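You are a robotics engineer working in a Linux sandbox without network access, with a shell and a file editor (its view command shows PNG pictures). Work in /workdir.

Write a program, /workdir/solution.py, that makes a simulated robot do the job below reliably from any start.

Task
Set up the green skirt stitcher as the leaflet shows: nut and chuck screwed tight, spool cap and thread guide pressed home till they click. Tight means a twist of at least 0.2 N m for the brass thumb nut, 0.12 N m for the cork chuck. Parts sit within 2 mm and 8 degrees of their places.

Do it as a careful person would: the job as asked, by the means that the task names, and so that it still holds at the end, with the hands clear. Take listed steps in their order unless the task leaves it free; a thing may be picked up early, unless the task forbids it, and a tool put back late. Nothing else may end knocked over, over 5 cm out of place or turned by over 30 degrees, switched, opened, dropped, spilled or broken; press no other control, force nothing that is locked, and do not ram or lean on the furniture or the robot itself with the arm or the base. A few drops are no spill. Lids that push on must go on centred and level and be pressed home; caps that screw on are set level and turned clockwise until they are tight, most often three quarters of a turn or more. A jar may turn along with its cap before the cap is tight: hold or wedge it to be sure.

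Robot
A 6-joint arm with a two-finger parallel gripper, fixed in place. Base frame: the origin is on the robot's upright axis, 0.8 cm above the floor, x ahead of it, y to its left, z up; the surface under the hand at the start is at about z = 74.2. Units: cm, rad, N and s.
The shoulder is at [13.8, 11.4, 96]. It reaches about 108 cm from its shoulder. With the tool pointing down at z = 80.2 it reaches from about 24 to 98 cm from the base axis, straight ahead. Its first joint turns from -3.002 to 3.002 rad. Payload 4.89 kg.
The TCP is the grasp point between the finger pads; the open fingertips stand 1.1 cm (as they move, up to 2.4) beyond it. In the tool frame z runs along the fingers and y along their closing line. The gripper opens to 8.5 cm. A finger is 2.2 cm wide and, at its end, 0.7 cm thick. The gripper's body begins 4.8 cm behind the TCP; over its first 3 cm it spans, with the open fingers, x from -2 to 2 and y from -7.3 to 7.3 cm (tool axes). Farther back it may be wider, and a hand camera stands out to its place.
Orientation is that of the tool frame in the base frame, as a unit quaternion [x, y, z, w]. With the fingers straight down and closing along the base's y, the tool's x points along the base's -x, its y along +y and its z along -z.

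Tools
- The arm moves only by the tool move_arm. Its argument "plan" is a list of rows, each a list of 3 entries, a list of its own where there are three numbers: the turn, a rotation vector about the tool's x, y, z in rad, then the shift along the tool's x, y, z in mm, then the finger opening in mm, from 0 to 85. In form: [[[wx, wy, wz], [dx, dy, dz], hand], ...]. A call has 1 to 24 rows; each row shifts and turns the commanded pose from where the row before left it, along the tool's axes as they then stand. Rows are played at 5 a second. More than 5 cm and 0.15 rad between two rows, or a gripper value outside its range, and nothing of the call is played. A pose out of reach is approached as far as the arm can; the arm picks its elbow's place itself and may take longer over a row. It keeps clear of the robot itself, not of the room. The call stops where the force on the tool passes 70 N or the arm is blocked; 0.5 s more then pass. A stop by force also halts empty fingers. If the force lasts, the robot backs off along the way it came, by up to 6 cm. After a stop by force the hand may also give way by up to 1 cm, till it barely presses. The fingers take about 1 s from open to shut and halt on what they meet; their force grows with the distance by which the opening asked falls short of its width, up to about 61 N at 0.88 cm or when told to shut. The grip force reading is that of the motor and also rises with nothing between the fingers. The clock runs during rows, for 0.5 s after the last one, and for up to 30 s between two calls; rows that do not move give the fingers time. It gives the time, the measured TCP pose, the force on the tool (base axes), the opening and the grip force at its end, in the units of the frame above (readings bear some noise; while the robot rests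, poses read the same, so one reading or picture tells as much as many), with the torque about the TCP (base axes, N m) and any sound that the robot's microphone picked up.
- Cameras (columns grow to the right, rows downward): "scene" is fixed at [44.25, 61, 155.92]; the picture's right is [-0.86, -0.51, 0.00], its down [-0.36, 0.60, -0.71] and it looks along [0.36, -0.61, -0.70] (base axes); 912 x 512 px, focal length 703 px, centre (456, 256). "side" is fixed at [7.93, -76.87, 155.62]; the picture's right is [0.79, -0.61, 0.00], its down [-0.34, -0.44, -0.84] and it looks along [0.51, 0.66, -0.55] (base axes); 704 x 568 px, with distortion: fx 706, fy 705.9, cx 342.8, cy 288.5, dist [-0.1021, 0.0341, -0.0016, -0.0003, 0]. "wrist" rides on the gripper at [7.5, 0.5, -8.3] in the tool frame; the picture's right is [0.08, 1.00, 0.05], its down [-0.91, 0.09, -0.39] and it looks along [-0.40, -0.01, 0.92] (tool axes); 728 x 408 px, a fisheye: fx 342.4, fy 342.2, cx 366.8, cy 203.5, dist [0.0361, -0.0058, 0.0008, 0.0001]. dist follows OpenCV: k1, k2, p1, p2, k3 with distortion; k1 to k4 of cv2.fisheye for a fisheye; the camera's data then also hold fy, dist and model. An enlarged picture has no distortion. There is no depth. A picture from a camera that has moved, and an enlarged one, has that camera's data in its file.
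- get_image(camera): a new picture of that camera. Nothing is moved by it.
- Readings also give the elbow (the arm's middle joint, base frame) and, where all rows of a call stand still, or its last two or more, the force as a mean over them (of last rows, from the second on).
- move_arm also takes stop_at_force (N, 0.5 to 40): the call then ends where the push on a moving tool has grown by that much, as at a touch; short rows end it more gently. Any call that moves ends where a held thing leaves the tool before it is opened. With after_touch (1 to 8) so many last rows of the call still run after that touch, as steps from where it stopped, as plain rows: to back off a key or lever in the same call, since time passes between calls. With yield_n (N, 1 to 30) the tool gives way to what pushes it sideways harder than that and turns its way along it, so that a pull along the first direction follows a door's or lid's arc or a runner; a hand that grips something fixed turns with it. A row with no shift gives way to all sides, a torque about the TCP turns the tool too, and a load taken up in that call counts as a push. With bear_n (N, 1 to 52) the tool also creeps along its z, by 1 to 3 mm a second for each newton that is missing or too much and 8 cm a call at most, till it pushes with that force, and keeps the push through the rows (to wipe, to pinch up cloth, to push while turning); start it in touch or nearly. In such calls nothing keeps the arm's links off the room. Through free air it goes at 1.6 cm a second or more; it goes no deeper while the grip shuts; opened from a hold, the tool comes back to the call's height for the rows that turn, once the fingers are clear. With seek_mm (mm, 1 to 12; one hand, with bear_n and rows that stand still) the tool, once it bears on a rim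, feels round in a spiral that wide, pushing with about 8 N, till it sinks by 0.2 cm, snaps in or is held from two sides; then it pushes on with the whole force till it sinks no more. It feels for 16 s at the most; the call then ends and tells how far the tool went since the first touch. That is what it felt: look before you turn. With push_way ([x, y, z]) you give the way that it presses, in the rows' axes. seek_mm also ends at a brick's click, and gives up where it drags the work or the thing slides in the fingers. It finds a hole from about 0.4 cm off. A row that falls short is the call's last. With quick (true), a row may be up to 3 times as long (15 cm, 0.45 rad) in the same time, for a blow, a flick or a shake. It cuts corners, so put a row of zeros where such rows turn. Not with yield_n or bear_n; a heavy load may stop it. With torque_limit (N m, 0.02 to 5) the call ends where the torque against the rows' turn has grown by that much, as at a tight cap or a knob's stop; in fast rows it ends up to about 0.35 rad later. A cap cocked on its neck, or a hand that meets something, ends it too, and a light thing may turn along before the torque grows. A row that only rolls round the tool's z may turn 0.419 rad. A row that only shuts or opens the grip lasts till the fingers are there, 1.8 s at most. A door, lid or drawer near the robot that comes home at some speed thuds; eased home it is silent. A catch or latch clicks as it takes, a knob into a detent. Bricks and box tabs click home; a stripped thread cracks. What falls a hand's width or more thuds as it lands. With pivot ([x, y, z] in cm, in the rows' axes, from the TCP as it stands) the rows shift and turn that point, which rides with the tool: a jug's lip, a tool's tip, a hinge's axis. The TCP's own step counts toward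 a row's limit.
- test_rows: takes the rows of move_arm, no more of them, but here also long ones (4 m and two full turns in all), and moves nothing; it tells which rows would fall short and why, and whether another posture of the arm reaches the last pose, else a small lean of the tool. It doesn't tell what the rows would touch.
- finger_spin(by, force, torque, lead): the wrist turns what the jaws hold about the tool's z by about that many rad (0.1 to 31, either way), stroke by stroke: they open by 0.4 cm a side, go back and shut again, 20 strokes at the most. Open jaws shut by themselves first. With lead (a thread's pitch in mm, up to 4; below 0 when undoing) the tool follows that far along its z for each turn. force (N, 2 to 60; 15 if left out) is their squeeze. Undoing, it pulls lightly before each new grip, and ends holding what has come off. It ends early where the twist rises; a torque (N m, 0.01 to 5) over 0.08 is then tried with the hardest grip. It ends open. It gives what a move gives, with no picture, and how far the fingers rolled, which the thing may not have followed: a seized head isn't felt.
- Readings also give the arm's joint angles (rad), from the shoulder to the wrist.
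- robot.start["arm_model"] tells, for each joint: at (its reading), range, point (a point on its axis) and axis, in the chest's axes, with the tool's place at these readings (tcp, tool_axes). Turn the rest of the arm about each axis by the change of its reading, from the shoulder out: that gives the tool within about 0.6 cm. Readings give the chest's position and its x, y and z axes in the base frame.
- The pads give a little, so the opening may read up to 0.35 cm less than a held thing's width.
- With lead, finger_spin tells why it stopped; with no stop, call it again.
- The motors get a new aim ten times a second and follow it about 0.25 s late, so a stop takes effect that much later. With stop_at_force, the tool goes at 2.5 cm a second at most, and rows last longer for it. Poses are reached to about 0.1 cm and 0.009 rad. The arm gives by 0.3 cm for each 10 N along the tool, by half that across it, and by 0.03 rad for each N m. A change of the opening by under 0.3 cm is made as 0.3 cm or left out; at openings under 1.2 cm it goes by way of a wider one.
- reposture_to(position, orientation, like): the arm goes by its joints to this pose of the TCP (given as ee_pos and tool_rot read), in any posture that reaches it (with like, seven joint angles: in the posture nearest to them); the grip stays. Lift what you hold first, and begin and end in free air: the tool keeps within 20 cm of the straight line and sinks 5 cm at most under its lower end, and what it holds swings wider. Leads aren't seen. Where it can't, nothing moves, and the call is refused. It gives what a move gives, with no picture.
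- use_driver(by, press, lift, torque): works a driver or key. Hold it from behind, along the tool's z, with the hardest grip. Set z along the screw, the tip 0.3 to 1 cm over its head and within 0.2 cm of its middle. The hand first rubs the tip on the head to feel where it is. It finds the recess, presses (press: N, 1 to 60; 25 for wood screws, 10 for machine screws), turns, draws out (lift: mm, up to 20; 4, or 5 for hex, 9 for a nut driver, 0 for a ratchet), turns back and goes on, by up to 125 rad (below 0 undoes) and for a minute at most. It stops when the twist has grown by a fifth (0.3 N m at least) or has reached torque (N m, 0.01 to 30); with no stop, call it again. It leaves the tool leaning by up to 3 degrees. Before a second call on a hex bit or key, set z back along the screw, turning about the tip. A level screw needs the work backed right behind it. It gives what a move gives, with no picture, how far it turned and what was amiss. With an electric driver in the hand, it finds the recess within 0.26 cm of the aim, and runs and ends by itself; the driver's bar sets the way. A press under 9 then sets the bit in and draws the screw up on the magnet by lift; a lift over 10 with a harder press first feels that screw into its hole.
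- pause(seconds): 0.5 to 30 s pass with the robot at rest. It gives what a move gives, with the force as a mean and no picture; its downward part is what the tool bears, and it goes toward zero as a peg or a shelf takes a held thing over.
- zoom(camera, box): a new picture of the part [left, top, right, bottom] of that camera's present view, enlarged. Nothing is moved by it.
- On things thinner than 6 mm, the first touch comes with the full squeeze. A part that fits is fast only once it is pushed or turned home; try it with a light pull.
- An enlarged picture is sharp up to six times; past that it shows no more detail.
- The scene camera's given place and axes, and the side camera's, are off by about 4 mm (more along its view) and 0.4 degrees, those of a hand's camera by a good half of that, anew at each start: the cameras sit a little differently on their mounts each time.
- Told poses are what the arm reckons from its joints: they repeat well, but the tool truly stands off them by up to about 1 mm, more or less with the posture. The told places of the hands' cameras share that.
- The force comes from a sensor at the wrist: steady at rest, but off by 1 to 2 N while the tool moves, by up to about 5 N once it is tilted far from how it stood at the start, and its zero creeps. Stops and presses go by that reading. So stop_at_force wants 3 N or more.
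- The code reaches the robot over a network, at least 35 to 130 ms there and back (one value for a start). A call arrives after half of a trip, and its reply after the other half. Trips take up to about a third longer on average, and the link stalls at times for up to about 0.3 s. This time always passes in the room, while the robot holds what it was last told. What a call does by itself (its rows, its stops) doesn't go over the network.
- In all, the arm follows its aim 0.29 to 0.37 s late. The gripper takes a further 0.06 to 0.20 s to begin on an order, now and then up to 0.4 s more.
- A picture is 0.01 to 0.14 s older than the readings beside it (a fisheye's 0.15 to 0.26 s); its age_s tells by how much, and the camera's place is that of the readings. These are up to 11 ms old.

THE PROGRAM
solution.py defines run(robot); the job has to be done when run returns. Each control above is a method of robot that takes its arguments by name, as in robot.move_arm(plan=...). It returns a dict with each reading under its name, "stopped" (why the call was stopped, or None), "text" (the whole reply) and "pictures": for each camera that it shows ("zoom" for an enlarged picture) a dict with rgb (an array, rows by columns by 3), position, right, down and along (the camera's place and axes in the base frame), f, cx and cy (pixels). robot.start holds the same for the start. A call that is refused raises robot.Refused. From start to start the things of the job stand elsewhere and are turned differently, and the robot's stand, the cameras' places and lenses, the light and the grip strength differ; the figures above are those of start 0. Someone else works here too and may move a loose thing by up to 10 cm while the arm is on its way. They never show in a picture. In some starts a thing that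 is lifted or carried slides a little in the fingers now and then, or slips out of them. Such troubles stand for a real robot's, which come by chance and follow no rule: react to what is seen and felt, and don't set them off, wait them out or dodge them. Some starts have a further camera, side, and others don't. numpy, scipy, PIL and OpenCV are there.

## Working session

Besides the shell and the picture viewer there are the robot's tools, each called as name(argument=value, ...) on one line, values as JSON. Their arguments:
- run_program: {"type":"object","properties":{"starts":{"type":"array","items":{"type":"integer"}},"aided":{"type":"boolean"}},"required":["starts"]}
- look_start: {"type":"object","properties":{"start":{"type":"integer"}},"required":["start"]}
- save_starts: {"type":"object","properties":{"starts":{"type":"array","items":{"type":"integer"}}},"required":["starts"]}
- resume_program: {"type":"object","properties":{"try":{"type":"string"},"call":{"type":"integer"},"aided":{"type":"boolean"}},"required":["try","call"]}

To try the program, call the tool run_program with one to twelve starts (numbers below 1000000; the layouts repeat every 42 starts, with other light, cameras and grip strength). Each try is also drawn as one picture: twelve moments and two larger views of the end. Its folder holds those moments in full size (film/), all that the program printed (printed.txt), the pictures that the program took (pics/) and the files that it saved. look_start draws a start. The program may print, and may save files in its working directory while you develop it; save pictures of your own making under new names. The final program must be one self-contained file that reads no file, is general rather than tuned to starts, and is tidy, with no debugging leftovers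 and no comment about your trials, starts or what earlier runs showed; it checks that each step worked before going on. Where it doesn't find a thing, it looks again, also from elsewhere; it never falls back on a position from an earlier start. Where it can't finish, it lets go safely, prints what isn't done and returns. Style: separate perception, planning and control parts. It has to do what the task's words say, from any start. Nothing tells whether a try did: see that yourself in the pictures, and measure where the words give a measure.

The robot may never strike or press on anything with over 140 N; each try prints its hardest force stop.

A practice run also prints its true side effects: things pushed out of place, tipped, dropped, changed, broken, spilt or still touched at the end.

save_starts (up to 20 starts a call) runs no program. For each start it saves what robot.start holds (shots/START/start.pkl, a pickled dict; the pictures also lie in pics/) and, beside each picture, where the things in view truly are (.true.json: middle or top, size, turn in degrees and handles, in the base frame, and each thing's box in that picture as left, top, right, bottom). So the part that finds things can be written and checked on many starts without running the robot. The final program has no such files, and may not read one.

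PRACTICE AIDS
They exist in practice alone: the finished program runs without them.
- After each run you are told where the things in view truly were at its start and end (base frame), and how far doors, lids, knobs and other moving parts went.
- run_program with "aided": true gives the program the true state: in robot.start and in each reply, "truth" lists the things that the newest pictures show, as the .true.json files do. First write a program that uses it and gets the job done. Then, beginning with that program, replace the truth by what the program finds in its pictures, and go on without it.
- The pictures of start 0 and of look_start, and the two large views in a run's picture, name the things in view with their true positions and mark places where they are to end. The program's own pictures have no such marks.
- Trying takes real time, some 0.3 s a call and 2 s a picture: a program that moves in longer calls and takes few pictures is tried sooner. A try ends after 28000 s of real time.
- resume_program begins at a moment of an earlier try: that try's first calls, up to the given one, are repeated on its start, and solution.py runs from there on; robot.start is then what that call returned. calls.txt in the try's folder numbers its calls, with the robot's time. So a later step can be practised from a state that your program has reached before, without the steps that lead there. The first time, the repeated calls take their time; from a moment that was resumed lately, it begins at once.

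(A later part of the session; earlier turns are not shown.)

```bash
J=/tmp/bash_jobs.1000/c65f26e40283; ls $J; cat $J/rc; tail -50 $J/stdout; tail -20 $J/stderr; ps aux | grep python | head
```

```text
pid
stderr
stdout
waiter
agent     2974  0.0  0.0   4320  2644 ?        S    20:11   0:00 grep pythoncat: /tmp/bash_jobs.1000/c65f26e40283/rc: No such file or directory
```

```bash
cd /workdir; ls; ls dev src; wc -l src/*; cat mk.sh; cat src/a_model.py
```

```text
dev
mk.sh
pics
runs
shots
solution.py
src
start0
survey.py
v
dev:
c1.py
c2.py
c3.py
c4.py
c5.py
core0.py
env.py
lib0.py
mount0.npy
t1.py
t10.py
t2.py
t3.py
t4.py
t5.py
t6.py
t7.py
t8.py
t9.py
world0.pkl
world13.pkl
world14.pkl
world15.pkl
world18.pkl
world3.pkl
world5.pkl
world8.pkl
x1.py
x2.py
xh.py

src:
a_model.py
b_perception.py
c_planning.py
d_control.py
  286 src/a_model.py
  417 src/b_perception.py
  301 src/c_planning.py
   84 src/d_control.py
 1088 total
#!/bin/bash
cd /workdir; cat src/[a-e]_*.py "$@" > solution.py
"""Sets up the skirt stitcher: twelve parts go onto four posts in the leaflet's order.

The file has five parts: the model of the kit, perception, planning, control and the job.
Lengths are in cm, angles in rad and forces in N, in the robot's base frame unless noted.
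"""
from dataclasses import dataclass, replace
from functools import cached_property

import cv2
import numpy as np
from scipy.optimize import least_squares
from scipy.spatial import cKDTree
from scipy.spatial.transform import Rotation

# ======================================================================================
# Model: geometry helpers and the shapes of the kit
# ======================================================================================

UP = np.array([0.0, 0.0, 1.0])


class Setback(Exception):
    """A step did not work out; the job may try it again."""


def first(items):
    return items[0]


def unit(v):
    v = np.asarray(v, float)
    return v / np.maximum(np.linalg.norm(v, axis=-1, keepdims=True), 1e-12)


def level(angle):
    """The level unit vector with this bearing."""
    return np.array([np.cos(angle), np.sin(angle), 0.0])


def bearing(v):
    return np.arctan2(v[1], v[0])


def span(v):
    """The level length of a vector, or of each in an array."""
    return np.hypot(v[..., 0], v[..., 1])


def angle_between(a, b):
    return np.arctan2(np.linalg.norm(np.cross(a, b)), np.dot(a, b))


def turn(vector):
    return Rotation.from_rotvec(vector).as_matrix()


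def turn_vector(matrix):
    return Rotation.from_matrix(matrix).as_rotvec()


def swing(a, b):
    """The shortest rotation that takes direction a to direction b."""
    about = np.cross(a, b)
    if np.linalg.norm(about) < 1e-9:
        about = np.cross(a, np.eye(3)[np.argmin(np.abs(a))])
    return turn(unit(about) * angle_between(a, b))


@dataclass(frozen=True, eq=False)
class Pose:
    """A frame: its origin p, and its axes as the columns of R."""
    p: np.ndarray
    R: np.ndarray

    @property
    def axis(self):
        return self.R[:, 2]

    def __matmul__(self, other):
        return Pose(self.p + self.R @ other.p, self.R @ other.R)

    def inverse(self):
        return Pose(-self.p @ self.R, self.R.T)

    def outward(self, points):
        return np.asarray(points, float) @ self.R.T + self.p

    def inward(self, points):
        return (np.asarray(points, float) - self.p) @ self.R

    def shifted(self, shift):
        return Pose(self.p + shift, self.R)


class Shape:
    """A solid of revolution about its middle, from an outline of (radius, height) corners."""
    CELL = 0.01

    def __init__(self, outline, scale=1.0):
        corners = np.array(outline, float) * scale
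        self.radius, self.height = corners.max(0)
        self.outline = corners - [0.0, self.height / 2]
        self.extent = np.hypot(self.radius, self.height / 2)
        grid = np.zeros((int(self.height / self.CELL) + 6, int(self.radius / self.CELL) + 4), np.uint8)
        cv2.fillPoly(grid, [np.round(corners / self.CELL + [0, 2]).astype(np.int32)], 1)
        self.section = cv2.erode(grid, np.ones((3, 3))) > 0
        profile, _ = join([segment(a, b, 0.25) for a, b in zip(self.outline, np.roll(self.outline, -1, 0))])
        self.skin, _ = join([circle(r, z, int(2 * np.pi * r / 0.25) + 1) for r, z in profile if r > 0])

    def contains(self, points):
        rows, columns = self.section.shape
        r = np.minimum(span(points) / self.CELL + 0.5, columns - 1)
        z = np.clip((points[..., 2] + self.height / 2) / self.CELL + 2.5, 0, rows - 1)
        return self.section[z.astype(int), r.astype(int)]

    def drop(self, axis):
        """How far the lowest point lies under the middle when the solid has this axis."""
        return np.max(self.outline[:, 0] * span(axis) - self.outline[:, 1] * axis[2])

    def rims(self, spacing):
        """Points and tangents on the circles that the outline's sharp corners sweep."""
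        sides = unit(self.outline - np.roll(self.outline, 1, 0))
        sharp = self.outline[np.sum(sides * np.roll(sides, -1, 0), 1) < 0.75]
        return join([circle(r, z, int(np.clip(2 * np.pi * r / spacing, 12, 64))) for r, z in sharp if r > 0])

    def shows(self, points, eye):
        """Which of these points on the surface can be seen from the eye."""
        steps = np.r_[0.02, 0.04, np.arange(0.07, 2 * self.extent, 0.1)]
        return ~self.contains(points[:, None] + steps[:, None] * unit(eye - points)[:, None]).any(1)

    def contour(self, eye, spacing=0.12):
        """Points and tangents of the rims and silhouette lines that show from the eye."""
        curves = [self.rims(spacing)]
        for (r, z), (dr, dz) in zip(self.outline, np.roll(self.outline, -1, 0) - self.outline):
            if dz < spacing:
                continue
            facing = (r + dr / dz * (eye[2] - z)) / max(span(eye), 1e-6)
            for side in (-1, 1) if abs(facing) < 1 else ():
                out = level(bearing(eye) + side * np.arccos(facing))
                curves.append(segment(out * r + UP * z, out * (r + dr) + UP * (z + dz), spacing))
        points, tangents = join(curves)
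        seen = self.shows(points, eye)
        return points[seen], tangents[seen]


def circle(radius, height, count):
    a = np.arange(count) * 2 * np.pi / count
    points = np.column_stack([radius * np.cos(a), radius * np.sin(a), np.full(count, height)])
    return points, np.column_stack([-np.sin(a), np.cos(a), np.zeros(count)])


def segment(a, b, spacing):
    count = int(np.ceil(np.linalg.norm(b - a) / spacing))
    share = (np.arange(count)[:, None] + 0.5) / count
    return a + share * (b - a), np.tile(unit(b - a), (count, 1))


def join(pairs):
    return tuple(np.concatenate(side) for side in zip(*pairs))


def tube(outer, inner, height, bevel, lead=0.08):
    return ((inner + lead, 0), (outer - bevel, 0), (outer, bevel), (outer, height - bevel),
            (outer - bevel, height), (inner + lead, height), (inner, height - lead), (inner, lead))


# The stitcher at its nominal size. The origin is the middle of the plate's top, x runs from
# the spool pin to the wheel spindle, and the name label lies on the side of negative y.
PLATE_HALF = np.array([15.0, 6.25])
PLATE_THICKNESS = 1.6
LABEL = np.array([[-9.0, -5.3, 0.03], [3.0, -5.3, 0.03], [3.0, -3.9, 0.03], [-9.0, -3.9, 0.03]])
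BOLT, BOLT_RADIUS = np.array([13.9, 5.1, 0.1]), 0.57
BARE_PLATE = np.array([4.0, -2.5, 0.0])
POSTS = {
    "pin": ((-10.8, 0.5), ((0, 0), (0.4, 0), (0.4, 7.25), (0.28, 7.4), (0, 7.4))),
    "stud": ((-4.0, 0.5), ((0, 0), (0.3, 0), (0.3, 4.63), (0.3, 6.05), (0.2, 6.2), (0, 6.2))),
    "socket": ((1.8, 2.2), ((0.435, 0), (1.0, 0), (1.0, 1.55), (0.95, 1.6), (0.53, 1.6), (0.435, 1.5))),
    "spindle": ((9.2, 0.5), ((0, 0), (0.6, 0), (0.6, 3.7), (0.4, 3.85), (0.4, 4.68), (0.3, 4.85), (0, 4.85))),
}

# Colours as the lowest and highest (hue in degrees, saturation, value), with the label as white.
BLACK = (-90, 0.0, 0.0), (270, 0.3, 0.52)
STEEL = (-90, 0.0, 0.38), (270, 0.24, 9.0)
RED = (-18, 0.42, 0.3), (12, 1.0, 9.0)
PINK = (-75, 0.1, 0.5), (2, 0.42, 9.0)
BLUE = (200, 0.35, 0.2), (245, 1.0, 9.0)
YELLOW = (33, 0.56, 0.45), (64, 1.0, 9.0)
BRASS = (28, 0.58, 0.12), (64, 1.0, 9.0)
BRONZE = (6, 0.46, 0.2), (32, 1.0, 9.0)
ORANGE = (8, 0.52, 0.25), (42, 1.0, 9.0)


@dataclass(frozen=True)
class Kind:
    """A kind of part at its nominal size.

    The pads hold it at the radius and height `grip`. Between the heights `plain` it is grey or
    white instead of `colour`. `tilts` are the angles from upright at which it usually rests.
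    """
    name: str
    colour: tuple
    grip: tuple
    outline: tuple
    reversible: bool = False
    plain: tuple = (-1.0, -1.0)
    tilts: tuple = (0.0,)


RING = Kind("bronze ring", BRONZE, (1.5, 0.4), tube(1.5, 0.64, 0.8, 0.05), reversible=True)
PILLAR = Kind("brass pillar", BRASS, (0.8, 2.0), tube(0.8, 0.333, 3.0, 0.05), reversible=True)
SEAT = Kind("spool seat", BLACK, (2.2, 0.5), tube(2.2, 0.44, 1.0, 0.05), reversible=True)
DISC = Kind("tension disc", STEEL, (1.4, 0.2), tube(1.4, 0.333, 0.4, 0.1, 0.06), reversible=True)
BUFFER = Kind("tension buffer", YELLOW, (0.9, 0.6), tube(0.9, 0.333, 1.2, 0.15), reversible=True)
SPOOL = Kind("thread spool", RED, (1.9, 4.9), (
    (0.52, 0), (1.9, 0), (1.9, 0.35), (1.7, 0.35), (1.7, 5.15), (1.9, 5.15), (1.9, 5.5), (0.52, 5.5),
    (0.44, 5.42), (0.44, 0.08)), reversible=True, plain=(0.36, 5.14))
WHEEL = Kind("hand wheel", BLACK, (1.39, 2.7), (
    (0.71, 0), (3.97, 0), (3.97, 0.8), (1.39, 0.8), (1.39, 2.95), (1.34, 3.0), (0.71, 3.0), (0.63, 2.92),
    (0.63, 0.08)))
GUIDE = Kind("thread guide", PINK, (0.9, 4.9), (
    (0, 0), (0.3, 0), (0.4, 0.1), (0.4, 1.4), (0.7, 1.4), (0.7, 4.2), (0.9, 4.2), (0.9, 4.5), (0.65, 4.86),
    (0.65, 4.94), (0.9, 5.3), (0.9, 5.56), (0.87, 5.63), (0.7, 5.8), (0, 5.8)),
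    plain=(-1.0, 4.19), tilts=(1.33, 1.52, 1.7))
CHUCK = Kind("cork chuck", ORANGE, (1.8, 1.9), (
    (0.51, 0), (1.75, 0), (1.8, 0.05), (1.8, 2.65), (1.75, 2.7), (1.38, 2.7), (1.38, 1.23), (0.435, 1.23),
    (0.435, 0.08)))
NUT = Kind("brass thumb nut", BRASS, (1.33, 1.45), (
    (0.41, 0), (0.77, 0), (0.77, 0.55), (1.33, 0.55), (1.33, 1.45), (1.28, 1.5), (0.41, 1.5), (0.33, 1.42),
    (0.33, 0.08)))
CAP = Kind("spool cap", BLUE, (1.4, 1.3), (
    (0.51, 0), (1.35, 0), (1.4, 0.05), (1.4, 1.3), (1.2, 1.5), (0, 1.5), (0, 0.95), (0.43, 0.95), (0.43, 0.08)))
KINDS = (RING, PILLAR, SEAT, WHEEL, DISC, SPOOL, GUIDE, BUFFER, CHUCK, NUT, CAP)


@dataclass(frozen=True)
class Step:
    """A part's place: its post and the height of its foot. It may click home or need a twist (N m)."""
    kind: Kind
    post: str
    seat: float
    clicks: bool = False
    twist: float = 0.0


STEPS = (
    Step(RING, "spindle", 0.0), Step(PILLAR, "stud", 0.0), Step(SEAT, "pin", 0.0),
    Step(WHEEL, "spindle", 0.8), Step(DISC, "stud", 3.0), Step(SPOOL, "pin", 1.0),
    Step(DISC, "stud", 3.4),
    Step(GUIDE, "socket", 0.2, clicks=True), Step(BUFFER, "stud", 3.8),
    Step(CHUCK, "spindle", 3.8, twist=0.12), Step(NUT, "stud", 5.0, twist=0.2), Step(CAP, "pin", 6.5, clicks=True),
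)


@dataclass(frozen=True, eq=False)
class Part:
    """A part somewhere: its pose has z along its axis; `match` is the share of its edges that were seen."""
    kind: Kind
    shape: Shape
    pose: Pose
    match: float = 0.0

    @property
    def foot(self):
        return self.pose.p - self.pose.axis * self.shape.height / 2

    @property
    def lowest(self):
        return self.pose.p[2] - self.shape.drop(self.pose.axis)

    @property
    def tilt(self):
        return angle_between(self.pose.axis, UP)

    @property
    def skin(self):
        return self.pose.outward(self.shape.skin)

    def moved(self, frame):
        return replace(self, pose=frame @ self.pose)

    def pointed(self, axis):
        """The part turned about its middle to have this axis."""
        return replace(self, pose=Pose(self.pose.p, swing(self.pose.axis, axis) @ self.pose.R))

    def resting_on(self, height):
        return replace(self, pose=self.pose.shifted(UP * (height - self.lowest)))
```

```bash
kill -- -$(cat /tmp/bash_jobs.1000/c65f26e40283/pid); cd /workdir; cat src/b_perception.py
```

```text
# ======================================================================================
# Perception
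# ======================================================================================

class View:
    """A picture without distortion. `mount` corrects the told camera pose: shift, then turn."""

    def __init__(self, picture, mount=np.zeros(6)):
        self.rgb = picture["rgb"]
        axes = np.column_stack([picture[name] for name in ("right", "down", "along")])
        self.told = Pose(np.array(picture["position"], float), Rotation.from_matrix(axes).as_matrix())
        self.camera = nudged(self.told, mount)
        self.focal = float(picture["f"])
        self.centre = np.array([picture["cx"], picture["cy"]], float) - 0.5
        self.smooth = cv2.GaussianBlur(self.rgb.astype(np.float32), (0, 0), 0.9)
        self.tone = np.log(self.smooth + 25.0)

    def project(self, points, mount=None):
        local = (self.camera if mount is None else nudged(self.told, mount)).inward(points)
        return local[..., :2] / np.maximum(local[..., 2:], 1e-3) * self.focal + self.centre

    def on_plane(self, pixels, height):
        """Where the rays through these pixels meet a level plane."""
        flat = (np.asarray(pixels, float) - self.centre) / self.focal
        rays = np.concatenate([flat, np.ones_like(flat[..., :1])], -1) @ self.camera.R.T
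        return self.camera.p + rays * (height - self.camera.p[2]) / np.minimum(rays[..., 2:], -1e-3)

    def inside(self, pixels, margin=3):
        return np.all((pixels >= margin) & (pixels < np.array(self.rgb.shape[1::-1]) - margin), -1)

    def from_above(self, middle, half, cell):
        """The level square round `middle` as seen from above: colours, points, and which show."""
        steps = np.arange(-half, half, cell)
        points = middle + np.stack([*np.meshgrid(steps, steps), np.zeros((len(steps),) * 2)], -1)
        pixels = self.project(points)
        return sample(self.smooth, pixels), points, self.inside(pixels)


def nudged(pose, change):
    """The pose shifted by change[:3] and turned by change[3:6], both in its own axes."""
    return pose @ Pose(np.asarray(change[:3]), turn(change[3:6]))


def sample(image, pixels):
    pixels = np.asarray(pixels, np.float32)
    return cv2.remap(image, pixels[..., 0], pixels[..., 1], cv2.INTER_LINEAR, borderMode=cv2.BORDER_REPLICATE)


def blobs(mask, least):
    """The connected regions of a mask that have at least so many cells, largest first."""
    count, labels, stats, _ = cv2.connectedComponentsWithStats(mask.astype(np.uint8))
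    order = sorted(range(1, count), key=lambda i: -stats[i, cv2.CC_STAT_AREA])
    return [labels == i for i in order if stats[i, cv2.CC_STAT_AREA] >= least]


def rectangle(points):
    """The smallest level rectangle round points: its pose (x along the length) and its sides."""
    (x, y), (length, width), degrees = cv2.minAreaRect(points[:, :2].astype(np.float32))
    if length < width:
        length, width, degrees = width, length, degrees + 90
    return Pose(np.array([x, y, points[0, 2]]), turn(UP * np.radians(degrees))), np.array([length, width])


def edges_near(view, pixels, normals, reach):
    """Offsets and strengths (0 to 1) of the picture's edges along each normal."""
    steps = np.arange(-reach - 2, reach + 3)
    along = normals[:, ::-1] * [-1, 1]
    line = pixels[:, None] + steps[:, None] * normals[:, None]
    left, middle, right = (sample(view.tone, line + k * along[:, None]) for k in (-1.5, 0.0, 1.5))
    mean = (left + middle + right) / 3
    across = np.linalg.norm(mean[:, 2:] - mean[:, :-2], axis=-1) / 2
    aslant = np.linalg.norm(right - left, axis=-1)[:, 2:-2] / 3
    before, here, after = across[:, :-2], across[:, 1:-1], across[:, 2:]
    peak = (here > before) & (here >= after) & (aslant < 0.5 * here) & view.inside(pixels)[:, None]
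    fine = 0.5 * (before - after) / np.minimum(before - 2 * here + after, -1e-9)
    return steps[2:-2] + np.where(peak, fine, 0.0), peak * here ** 2 / (here ** 2 + 0.025 ** 2)


def align(views, contour, draw, start, spread, reaches, prior=None):
    """Fits a model's edges to those of the pictures, from coarse to fine.

    contour(x, view) gives the model's visible points and tangents, draw(x, k, points) their
    pixels in view k. `spread` tells how far each parameter may stray from `prior`, `reaches`
    how many pixels away edges are sought. Gives the parameters and each view's share of matches.
    """
    x, spread = np.array(start, float), np.array(spread, float)
    prior = x.copy() if prior is None else prior
    for reach in reaches:
        curves = [contour(x, view) for view in views]

        def drawn(values, ahead=0.0):
            return [draw(values, k, points + ahead * tangents) for k, (points, tangents) in enumerate(curves)]

        pixels = drawn(x)
        normals = [unit((b - a)[:, ::-1] * [-1, 1]) for a, b in zip(pixels, drawn(x, 0.01))]
        offsets, strengths = join([edges_near(*each, 2 * reach) for each in zip(views, pixels, normals)])
        flat, across, rows = np.concatenate(pixels), np.concatenate(normals), np.arange(len(offsets))
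        slopes = np.column_stack([np.sum((np.concatenate(drawn(x + 1e-3 * spread * e)) - flat) * across, 1) / 1e-3
                                  for e in np.eye(len(x))])
        step = np.zeros(len(x))
        for width in np.geomspace(reach, reach / 2, 6):
            pull = strengths * np.exp(-0.5 * ((offsets - (slopes @ step)[:, None]) / width) ** 2)
            best = pull.argmax(1)
            weighted = slopes.T * pull[rows, best] / (3 * width) ** 2
            step = np.linalg.solve(weighted @ slopes + np.eye(len(x)),
                                   weighted @ offsets[rows, best] - (x - prior) / spread)
        x = x + step * spread
    matches = np.split(pull[rows, best], np.cumsum([len(p) for p in pixels])[:-1])
    return x, np.array([m.mean() for m in matches])


# ---------------------------------------------------------------------------- the stitcher

def find_plate(view, height):
    """The rough pose of the green plate, its ends not yet told apart, or None."""
    middle = view.on_plane(np.array(view.rgb.shape[1::-1]) / 2, height)
    colours, points, seen = view.from_above(middle, 90.0, 0.25)
    red, green, blue = np.moveaxis(colours + 1, -1, 0)
    mask = seen & (green > 1.15 * red) & (green > 0.9 * blue) & (blue > 0.95 * red)
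    mask = cv2.morphologyEx(mask.astype(np.uint8), cv2.MORPH_OPEN, np.ones((3, 3)))
    found = [rectangle(points[blob]) for blob in blobs(mask, 100 / 0.25 ** 2)]
    misfits = [np.abs(np.log(sides / (2 * PLATE_HALF))).sum() for _, sides in found]
    return found[int(np.argmin(misfits))][0] if found and min(misfits) < 0.7 else None


def find_label(view, plate):
    """The plate's pose turned the right way round and the pixels of its label's corners, or None."""
    colours, points, seen = view.from_above(plate.p, 20.0, 0.05)
    on_plate = seen & np.all(np.abs(plate.inward(points)[..., :2]) < PLATE_HALF + [-2.5, 1.0], -1)
    light = 1.5 * colours[..., 0] - colours[..., 1]
    dark, bright = np.percentile(light[on_plate], [30, 98.5])
    for share in (0.5, 0.6, 0.4, 0.7, 0.3, 0.8):
        for blob in blobs(on_plate & (light > dark + share * (bright - dark)), 6 / 0.05 ** 2):
            label, sides = rectangle(points[blob])
            if np.abs(np.log(sides / np.ptp(LABEL, axis=0)[:2])).max() < 0.25:
                if label.inward(plate.p)[1] < 0:
                    label = Pose(label.p, turn(UP * np.pi) @ label.R)
                corners = label.outward(np.sign(LABEL - LABEL.mean(0)) * np.r_[sides / 2, 0])
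                return Pose(label.outward(-LABEL.mean(0)), label.R), view.project(corners)
    return None


class Stitcher:
    """The plate's pose and scale together with the hand camera's mount, as the pictures give them."""
    POST_SHAPES = {name: Shape(outline) for name, (_, outline) in POSTS.items()}
    MOUNT_SPREAD = [0.25, 0.25, 0.5, 0.005, 0.005, 0.005]

    def __init__(self, values):
        self.values = np.array(values, float)
        self.pose = Pose(self.values[:3], turn(UP * self.values[3]))
        self.scale, self.mount = self.values[4], self.values[5:]
        self.table = self.values[2] - PLATE_THICKNESS * self.scale

    def point(self, nominal):
        return self.pose.outward(np.asarray(nominal, float) * self.scale)

    def on_post(self, post, height):
        return self.point([*POSTS[post][0], height])

    def post_top(self, post):
        return self.on_post(post, self.POST_SHAPES[post].height)

    def seated(self, step):
        """The step's part as it sits when it is home."""
        shape = Shape(step.kind.outline, self.scale)
        return Part(step.kind, shape, Pose(self.on_post(step.post, step.seat) + UP * shape.height / 2, np.eye(3)))

    def is_under(self, points, margin=0.0):
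        return np.all(np.abs(self.pose.inward(points)[..., :2]) < PLATE_HALF * self.scale + margin, -1)

    def skin(self):
        along, across = np.meshgrid(*(np.linspace(-half, half, int(7 * half)) for half in PLATE_HALF))
        top = np.column_stack([along.ravel(), across.ravel(), np.zeros(along.size)])
        posts = [shape.skin + [*POSTS[name][0], shape.height / 2] for name, shape in self.POST_SHAPES.items()]
        return self.point(np.concatenate([top, *posts]))

    def contour(self, view):
        eye = self.pose.inward(view.camera.p) / self.scale
        curves = [segment(a, b, 0.25) for a, b in zip(LABEL, np.roll(LABEL, -1, 0))]
        points, tangents = circle(BOLT_RADIUS, 0.0, 20)
        curves += [(points + BOLT * [sx, sy, 1], tangents) for sx in (-1, 1) for sy in (-1, 1)]
        for name, shape in self.POST_SHAPES.items():
            middle = np.r_[POSTS[name][0], shape.height / 2]
            points, tangents = shape.contour(eye - middle)
            curves.append((points + middle, tangents))
        return join(curves)

    @classmethod
    def from_labels(cls, views, corners, plate):
        start = np.r_[plate.p, bearing(plate.R[:, 0]), 1.0, np.zeros(6)]
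        spread = np.r_[3.0, 3.0, 3.0, 0.3, 0.1, cls.MOUNT_SPREAD]

        def misfit(x):
            gaps = [view.project(cls(x).point(LABEL), x[5:]) - seen for view, seen in zip(views, corners)]
            return np.r_[np.ravel(gaps) / 2.0, (x - start) / spread]

        return cls(least_squares(misfit, start, x_scale=spread, loss="soft_l1").x)

    def refined(self, views, reaches, touched=None):
        """Fitted to the edges in all views; `touched` is the plate's height as the fingers felt it."""
        start = self.values.copy()
        if touched is not None:
            start[5:8] += (touched - start[2]) * views[0].told.R[2]
            start[2] = touched
        spread = np.r_[1.0, 1.0, 1.0 if touched is None else 0.001, 0.1, 0.05, self.MOUNT_SPREAD]
        x, matches = align(views, lambda x, view: Stitcher(x).contour(view),
                           lambda x, k, points: views[k].project(Stitcher(x).point(points), x[5:]),
                           start, spread, reaches, np.r_[start[:5], np.zeros(6)])
        return Stitcher(x), matches

    def white(self, views):
        """The colour of the label's paper."""
        shares = np.random.default_rng(0).uniform(0.1, 0.9, (20, 20, 3))
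        points = self.point(LABEL[0] + shares * (LABEL[2] - LABEL[0]))
        return np.percentile([sample(view.smooth, view.project(points)) for view in views], 75, axis=(0, 1, 2))


# ------------------------------------------------------------------------------- the parts

def fitted(part, views, shift, tilt, reaches):
    """The part fitted to the pictures' edges; it may stray by about `shift` (base axes) and `tilt`."""
    def posed(x):
        return Pose(part.pose.p + x[:3], part.pose.R @ turn([x[3], x[4], 0.0]))

    x, matches = align(views, lambda x, view: part.shape.contour(posed(x).inward(view.camera.p)),
                       lambda x, k, points: views[k].project(posed(x).outward(points)),
                       np.zeros(5), np.r_[np.ones(3) * shift, tilt, tilt], reaches)
    return replace(part, pose=posed(x), match=matches.mean())


def edge_field(view):
    """Edge strength and direction as a complex number per pixel, with the direction's angle doubled."""
    dx, dy = (cv2.Sobel(view.tone, cv2.CV_32F, *order) / 8 for order in ((1, 0), (0, 1)))
    doubled = (dx * dx - dy * dy).sum(-1) + 2j * (dx * dy).sum(-1)
    return doubled / (np.abs(doubled) + 0.025 ** 2)


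def thinned(points, cell):
    """The indices of one point for each cube of this size."""
    return np.unique(np.floor(points / cell), axis=0, return_index=True)[1]


def axes_tilted(tilt, step):
    """Unit vectors all round at this tilt from upright, about `step` apart."""
    return circle(np.sin(tilt), np.cos(tilt), int(2 * np.pi * np.sin(tilt) / step) + 1)[0]


class Scan:
    """Three views of one place from close together, and the edges in space that they agree on."""
    WINDOW = np.stack(np.meshgrid(*[np.arange(-4, 5, 2)] * 2), -1).reshape(-1, 2)
    CEILING = 0.6
    ANY_TILT = (0.0, 0.35, 0.75, 1.33, 1.53, 1.73, 2.42, 2.8, np.pi)

    def __init__(self, views, stitcher, white):
        self.views, self.stitcher = views, stitcher
        self.hsv = cv2.cvtColor(views[0].smooth / white.astype(np.float32), cv2.COLOR_RGB2HSV)
        self.hsv[..., 0] = (self.hsv[..., 0] + 90) % 360 - 90
        self.field = edge_field(views[0])
        self.points = self.triangulate()

    def triangulate(self):
        """Sweeps a level plane up from the table and keeps the edges that match at one height only."""
        main, table = self.views[0], self.stitcher.table
        eye, height = main.camera.p, main.camera.p[2] - table
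        edges = np.argwhere(cv2.Canny(np.uint8(100 * (main.tone - 3.2)), 16, 30, L2gradient=True))[:, ::-1]
        if len(edges) == 0:
            return np.zeros((0, 3))
        pixels = edges[thinned(edges, 4)][:20000]
        windows = np.float32(pixels[:, None] + self.WINDOW)
        details = [cv2.GaussianBlur(v.tone, (0, 0), 0.8) - cv2.GaussianBlur(v.tone, (0, 0), 2.5) for v in self.views]
        own = unit(sample(details[0], windows).reshape(len(pixels), -1))
        step = 0.8 * height / (main.focal * np.linalg.norm(self.views[1].camera.p - eye))
        depths = height / np.arange(1 - 3 * step, 1 / (1 - self.CEILING), step)
        square = main.on_plane(main.centre, table) - eye + circle(5.0, 0.0, 4)[0]

        def likeness(depth, view, detail):
            corners = [np.float32(v.project(eye + square * depth / height)) for v in (main, view)]
            there = cv2.perspectiveTransform(windows, cv2.getPerspectiveTransform(*corners))
            other = sample(detail, there).reshape(len(pixels), -1)
            return np.einsum("ij,ij->i", other, own) / np.sqrt(np.einsum("ij,ij->i", other, other) + 1e-3)

        scores = np.array([np.min([likeness(depth, *pair) for pair in zip(self.views[1:], details[1:])], 0)
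                           for depth in depths])
        best, score = scores.argmax(0), scores.max(0)
        rival = np.where(np.abs(np.arange(len(depths))[:, None] - best) > 5, scores, -1).max(0)
        points = eye + (main.on_plane(pixels, table) - eye) * depths[best, None] / height
        points = points[(score > 0.85) & (1 - rival > 3 * (1 - score))]
        return points[cKDTree(points).query_ball_point(points, 0.02 * height, return_length=True) >= 5]

    def find(self, kind, tilts=ANY_TILT, near=None):
        """The loose parts of this kind that lie at about these tilts, if wanted only those near a point."""
        shape, found = Shape(kind.outline, self.stitcher.scale), []
        tilts = [tilt for tilt in tilts if tilt < 1.7 or not kind.reversible]
        for seed in self.seeds(kind, shape):
            if near is None or span(seed - near) < shape.extent + 2.0:
                fits = [fitted(guess, self.views, 0.6, 0.12, (7, 4, 2, 2))
                        for guess in self.guesses(Part(kind, shape, Pose(seed, np.eye(3))), tilts)]
                found += sorted(filter(self.is_plausible, fits), key=lambda part: part.match)[-1:]
        return found

    def mask(self, colour):
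        return cv2.inRange(self.hsv, *np.float32(colour)) / np.float32(255)

    def seeds(self, kind, shape):
        """Places near the table where edges of the kind's colour gather."""
        low = self.points[self.points[:, 2] < self.stitcher.table + 2 * shape.extent + 2]
        if len(low) == 0:
            return
        mask = cv2.dilate(cv2.erode(self.mask(kind.colour), np.ones((3, 3))), np.ones((11, 11)))
        left = low[sample(mask, self.views[0].project(low)[None])[0] > 0.5]
        while len(left):
            crowd = cKDTree(left).query_ball_point(left, 2.0, return_length=True)
            if crowd.max() < 5:
                return
            distances = span(left - left[crowd.argmax()])
            yield left[distances < 2.0].mean(0)
            left = left[distances > 2.5]

    def tinted_pixels(self, part):
        """Where the part's coloured surface shows in the first view."""
        view, skin = self.views[0], part.shape.skin[::3]
        height = (skin[:, 2] + part.shape.height / 2) / self.stitcher.scale
        skin = skin[(height < part.kind.plain[0]) | (height > part.kind.plain[1])]
        return view.project(part.pose.outward(skin[part.shape.shows(skin, part.pose.inward(view.camera.p))]))

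    def guesses(self, seed, tilts):
        """Slides the part's outline and colour round a seed at each tilt; gives the few best placings."""
        view, shape = self.views[0], seed.shape
        centre, per_cm = view.project(seed.pose.p), view.focal / view.camera.inward(seed.pose.p)[2]
        cell = (0.055 + 0.015 * shape.extent) * per_cm
        reach, half = (int(cm * per_cm / cell) for cm in (shape.extent + 1.0, 1.15 * shape.extent + 0.1))
        steps = np.arange(-reach - half, reach + half + 1) * cell
        grid = centre + np.stack(np.meshgrid(steps, steps), -1)
        layers = (self.field.real, self.field.imag, self.mask(seed.kind.colour))
        window = cv2.GaussianBlur(np.dstack([sample(layer, grid) for layer in layers]), (0, 0), 0.8)

        def cells(pixels):
            return tuple(np.clip(np.round((pixels - centre) / cell), -half, half).astype(int).T[::-1] + half)

        def slid(axis):
            height = self.stitcher.table + 0.7 + shape.drop(axis)
            part = replace(seed, pose=Pose(view.on_plane(centre, height), swing(UP, axis)))
            points, tangents = shape.contour(part.pose.inward(view.camera.p), 0.2)
            pixels, tinted = view.project(part.pose.outward(points)), self.tinted_pixels(part)
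            doubled = -(unit(view.project(part.pose.outward(points + 0.01 * tangents)) - pixels) @ [1, 1j]) ** 2
            template = np.zeros((2 * half + 1, 2 * half + 1, 3), np.float32)
            np.add.at(template[..., :2], cells(pixels), np.column_stack([doubled.real, doubled.imag]) / len(pixels))
            np.add.at(template[..., 2], cells(tinted), 0.3 / len(tinted))
            _, score, _, at = cv2.minMaxLoc(cv2.matchTemplate(window, template, cv2.TM_CCORR))
            middle = view.on_plane(centre + (np.array(at) - reach) * cell, height)
            return score, replace(part, pose=Pose(middle, part.pose.R))

        best = [max(map(slid, axes_tilted(tilt, max(0.45 / shape.extent, 0.15))), key=first) for tilt in tilts]
        return [part for score, part in sorted(best, key=first)[-4:] if score > 0.42]

    def is_plausible(self, part):
        """Whether the part has its edges and its colour, and rests on the table, a board or the plate."""
        stitcher = self.stitcher
        colour = sample(self.mask(part.kind.colour), self.tinted_pixels(part)[None]).mean()
        on_post = any(span(part.pose.p - stitcher.post_top(post)) < 0.9 for post in POSTS)
        highest, least_match = 2.2 if stitcher.is_under(part.pose.p) else 1.25, 0.45
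        if part.kind is DISC:
            highest, least_match = (2.5, least_match) if self.has_steel_peg(part) else (highest, 0.56)
        return (part.match > least_match and colour > 0.25 and not on_post
                and -0.5 < part.lowest - stitcher.table < highest)

    def has_steel_peg(self, disc):
        """Tension discs wait on steel pegs; the washer that looks like them is on a wooden one."""
        tip = disc.pose.outward(circle(0.1, 0.4, 8)[0])
        return sample(self.hsv[..., 1], self.views[0].project(tip)[None]).mean() < 0.22


def found_on_post(stitcher, step, views):
    """The step's part, if it shows anywhere between its seat and the post's top."""
    home = stitcher.seated(step)
    heights = np.arange(home.lowest, stitcher.post_top(step.post)[2], 0.5)
    fits = [fitted(home.resting_on(height), views, [0.02, 0.02, 0.3], 0.01, (8, 4, 2, 2)) for height in heights]
    fits = [part for part in fits if part.lowest > home.lowest - 0.22 and span(part.foot - home.foot) < 0.25]
    return max((part for part in fits if part.match > 0.36), key=lambda part: part.match, default=None)


class World:
    """What is known of the table: the stitcher, the parts, and the edges of everything else."""

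    def __init__(self, stitcher):
        self.stitcher = stitcher
        self.loose, self.mounted = [], []
        self.clutter = np.zeros((0, 3))

    def note_edges(self, points):
        points = np.concatenate([self.clutter, points[~self.stitcher.is_under(points, 0.3)]])
        self.clutter = points[thinned(points, 0.25)]
        for part in self.loose + self.mounted:
            self.explain(part)

    def note_part(self, part):
        """Adds a loose part, unless a better match takes up its place."""
        rivals = [other for other in self.loose
                  if span(other.pose.p - part.pose.p) < 0.8 * max(other.shape.radius, part.shape.radius)]
        if all(part.match >= other.match for other in rivals):
            self.loose = [other for other in self.loose if other not in rivals] + [part]
            self.explain(part)

    def explain(self, part):
        """Takes the part's own edges out of the clutter."""
        self.clutter = self.clutter[cKDTree(part.skin).query(self.clutter, distance_upper_bound=1.0)[0] > 0.6]

    def forget(self, part):
        self.loose = [other for other in self.loose if other is not part]

    def best(self, kind):
        return max((part for part in self.loose if part.kind is kind), key=lambda part: part.match, default=None)

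    def obstacles(self):
        return np.concatenate([self.clutter, self.stitcher.skin(), *(part.skin for part in self.loose + self.mounted)])
```

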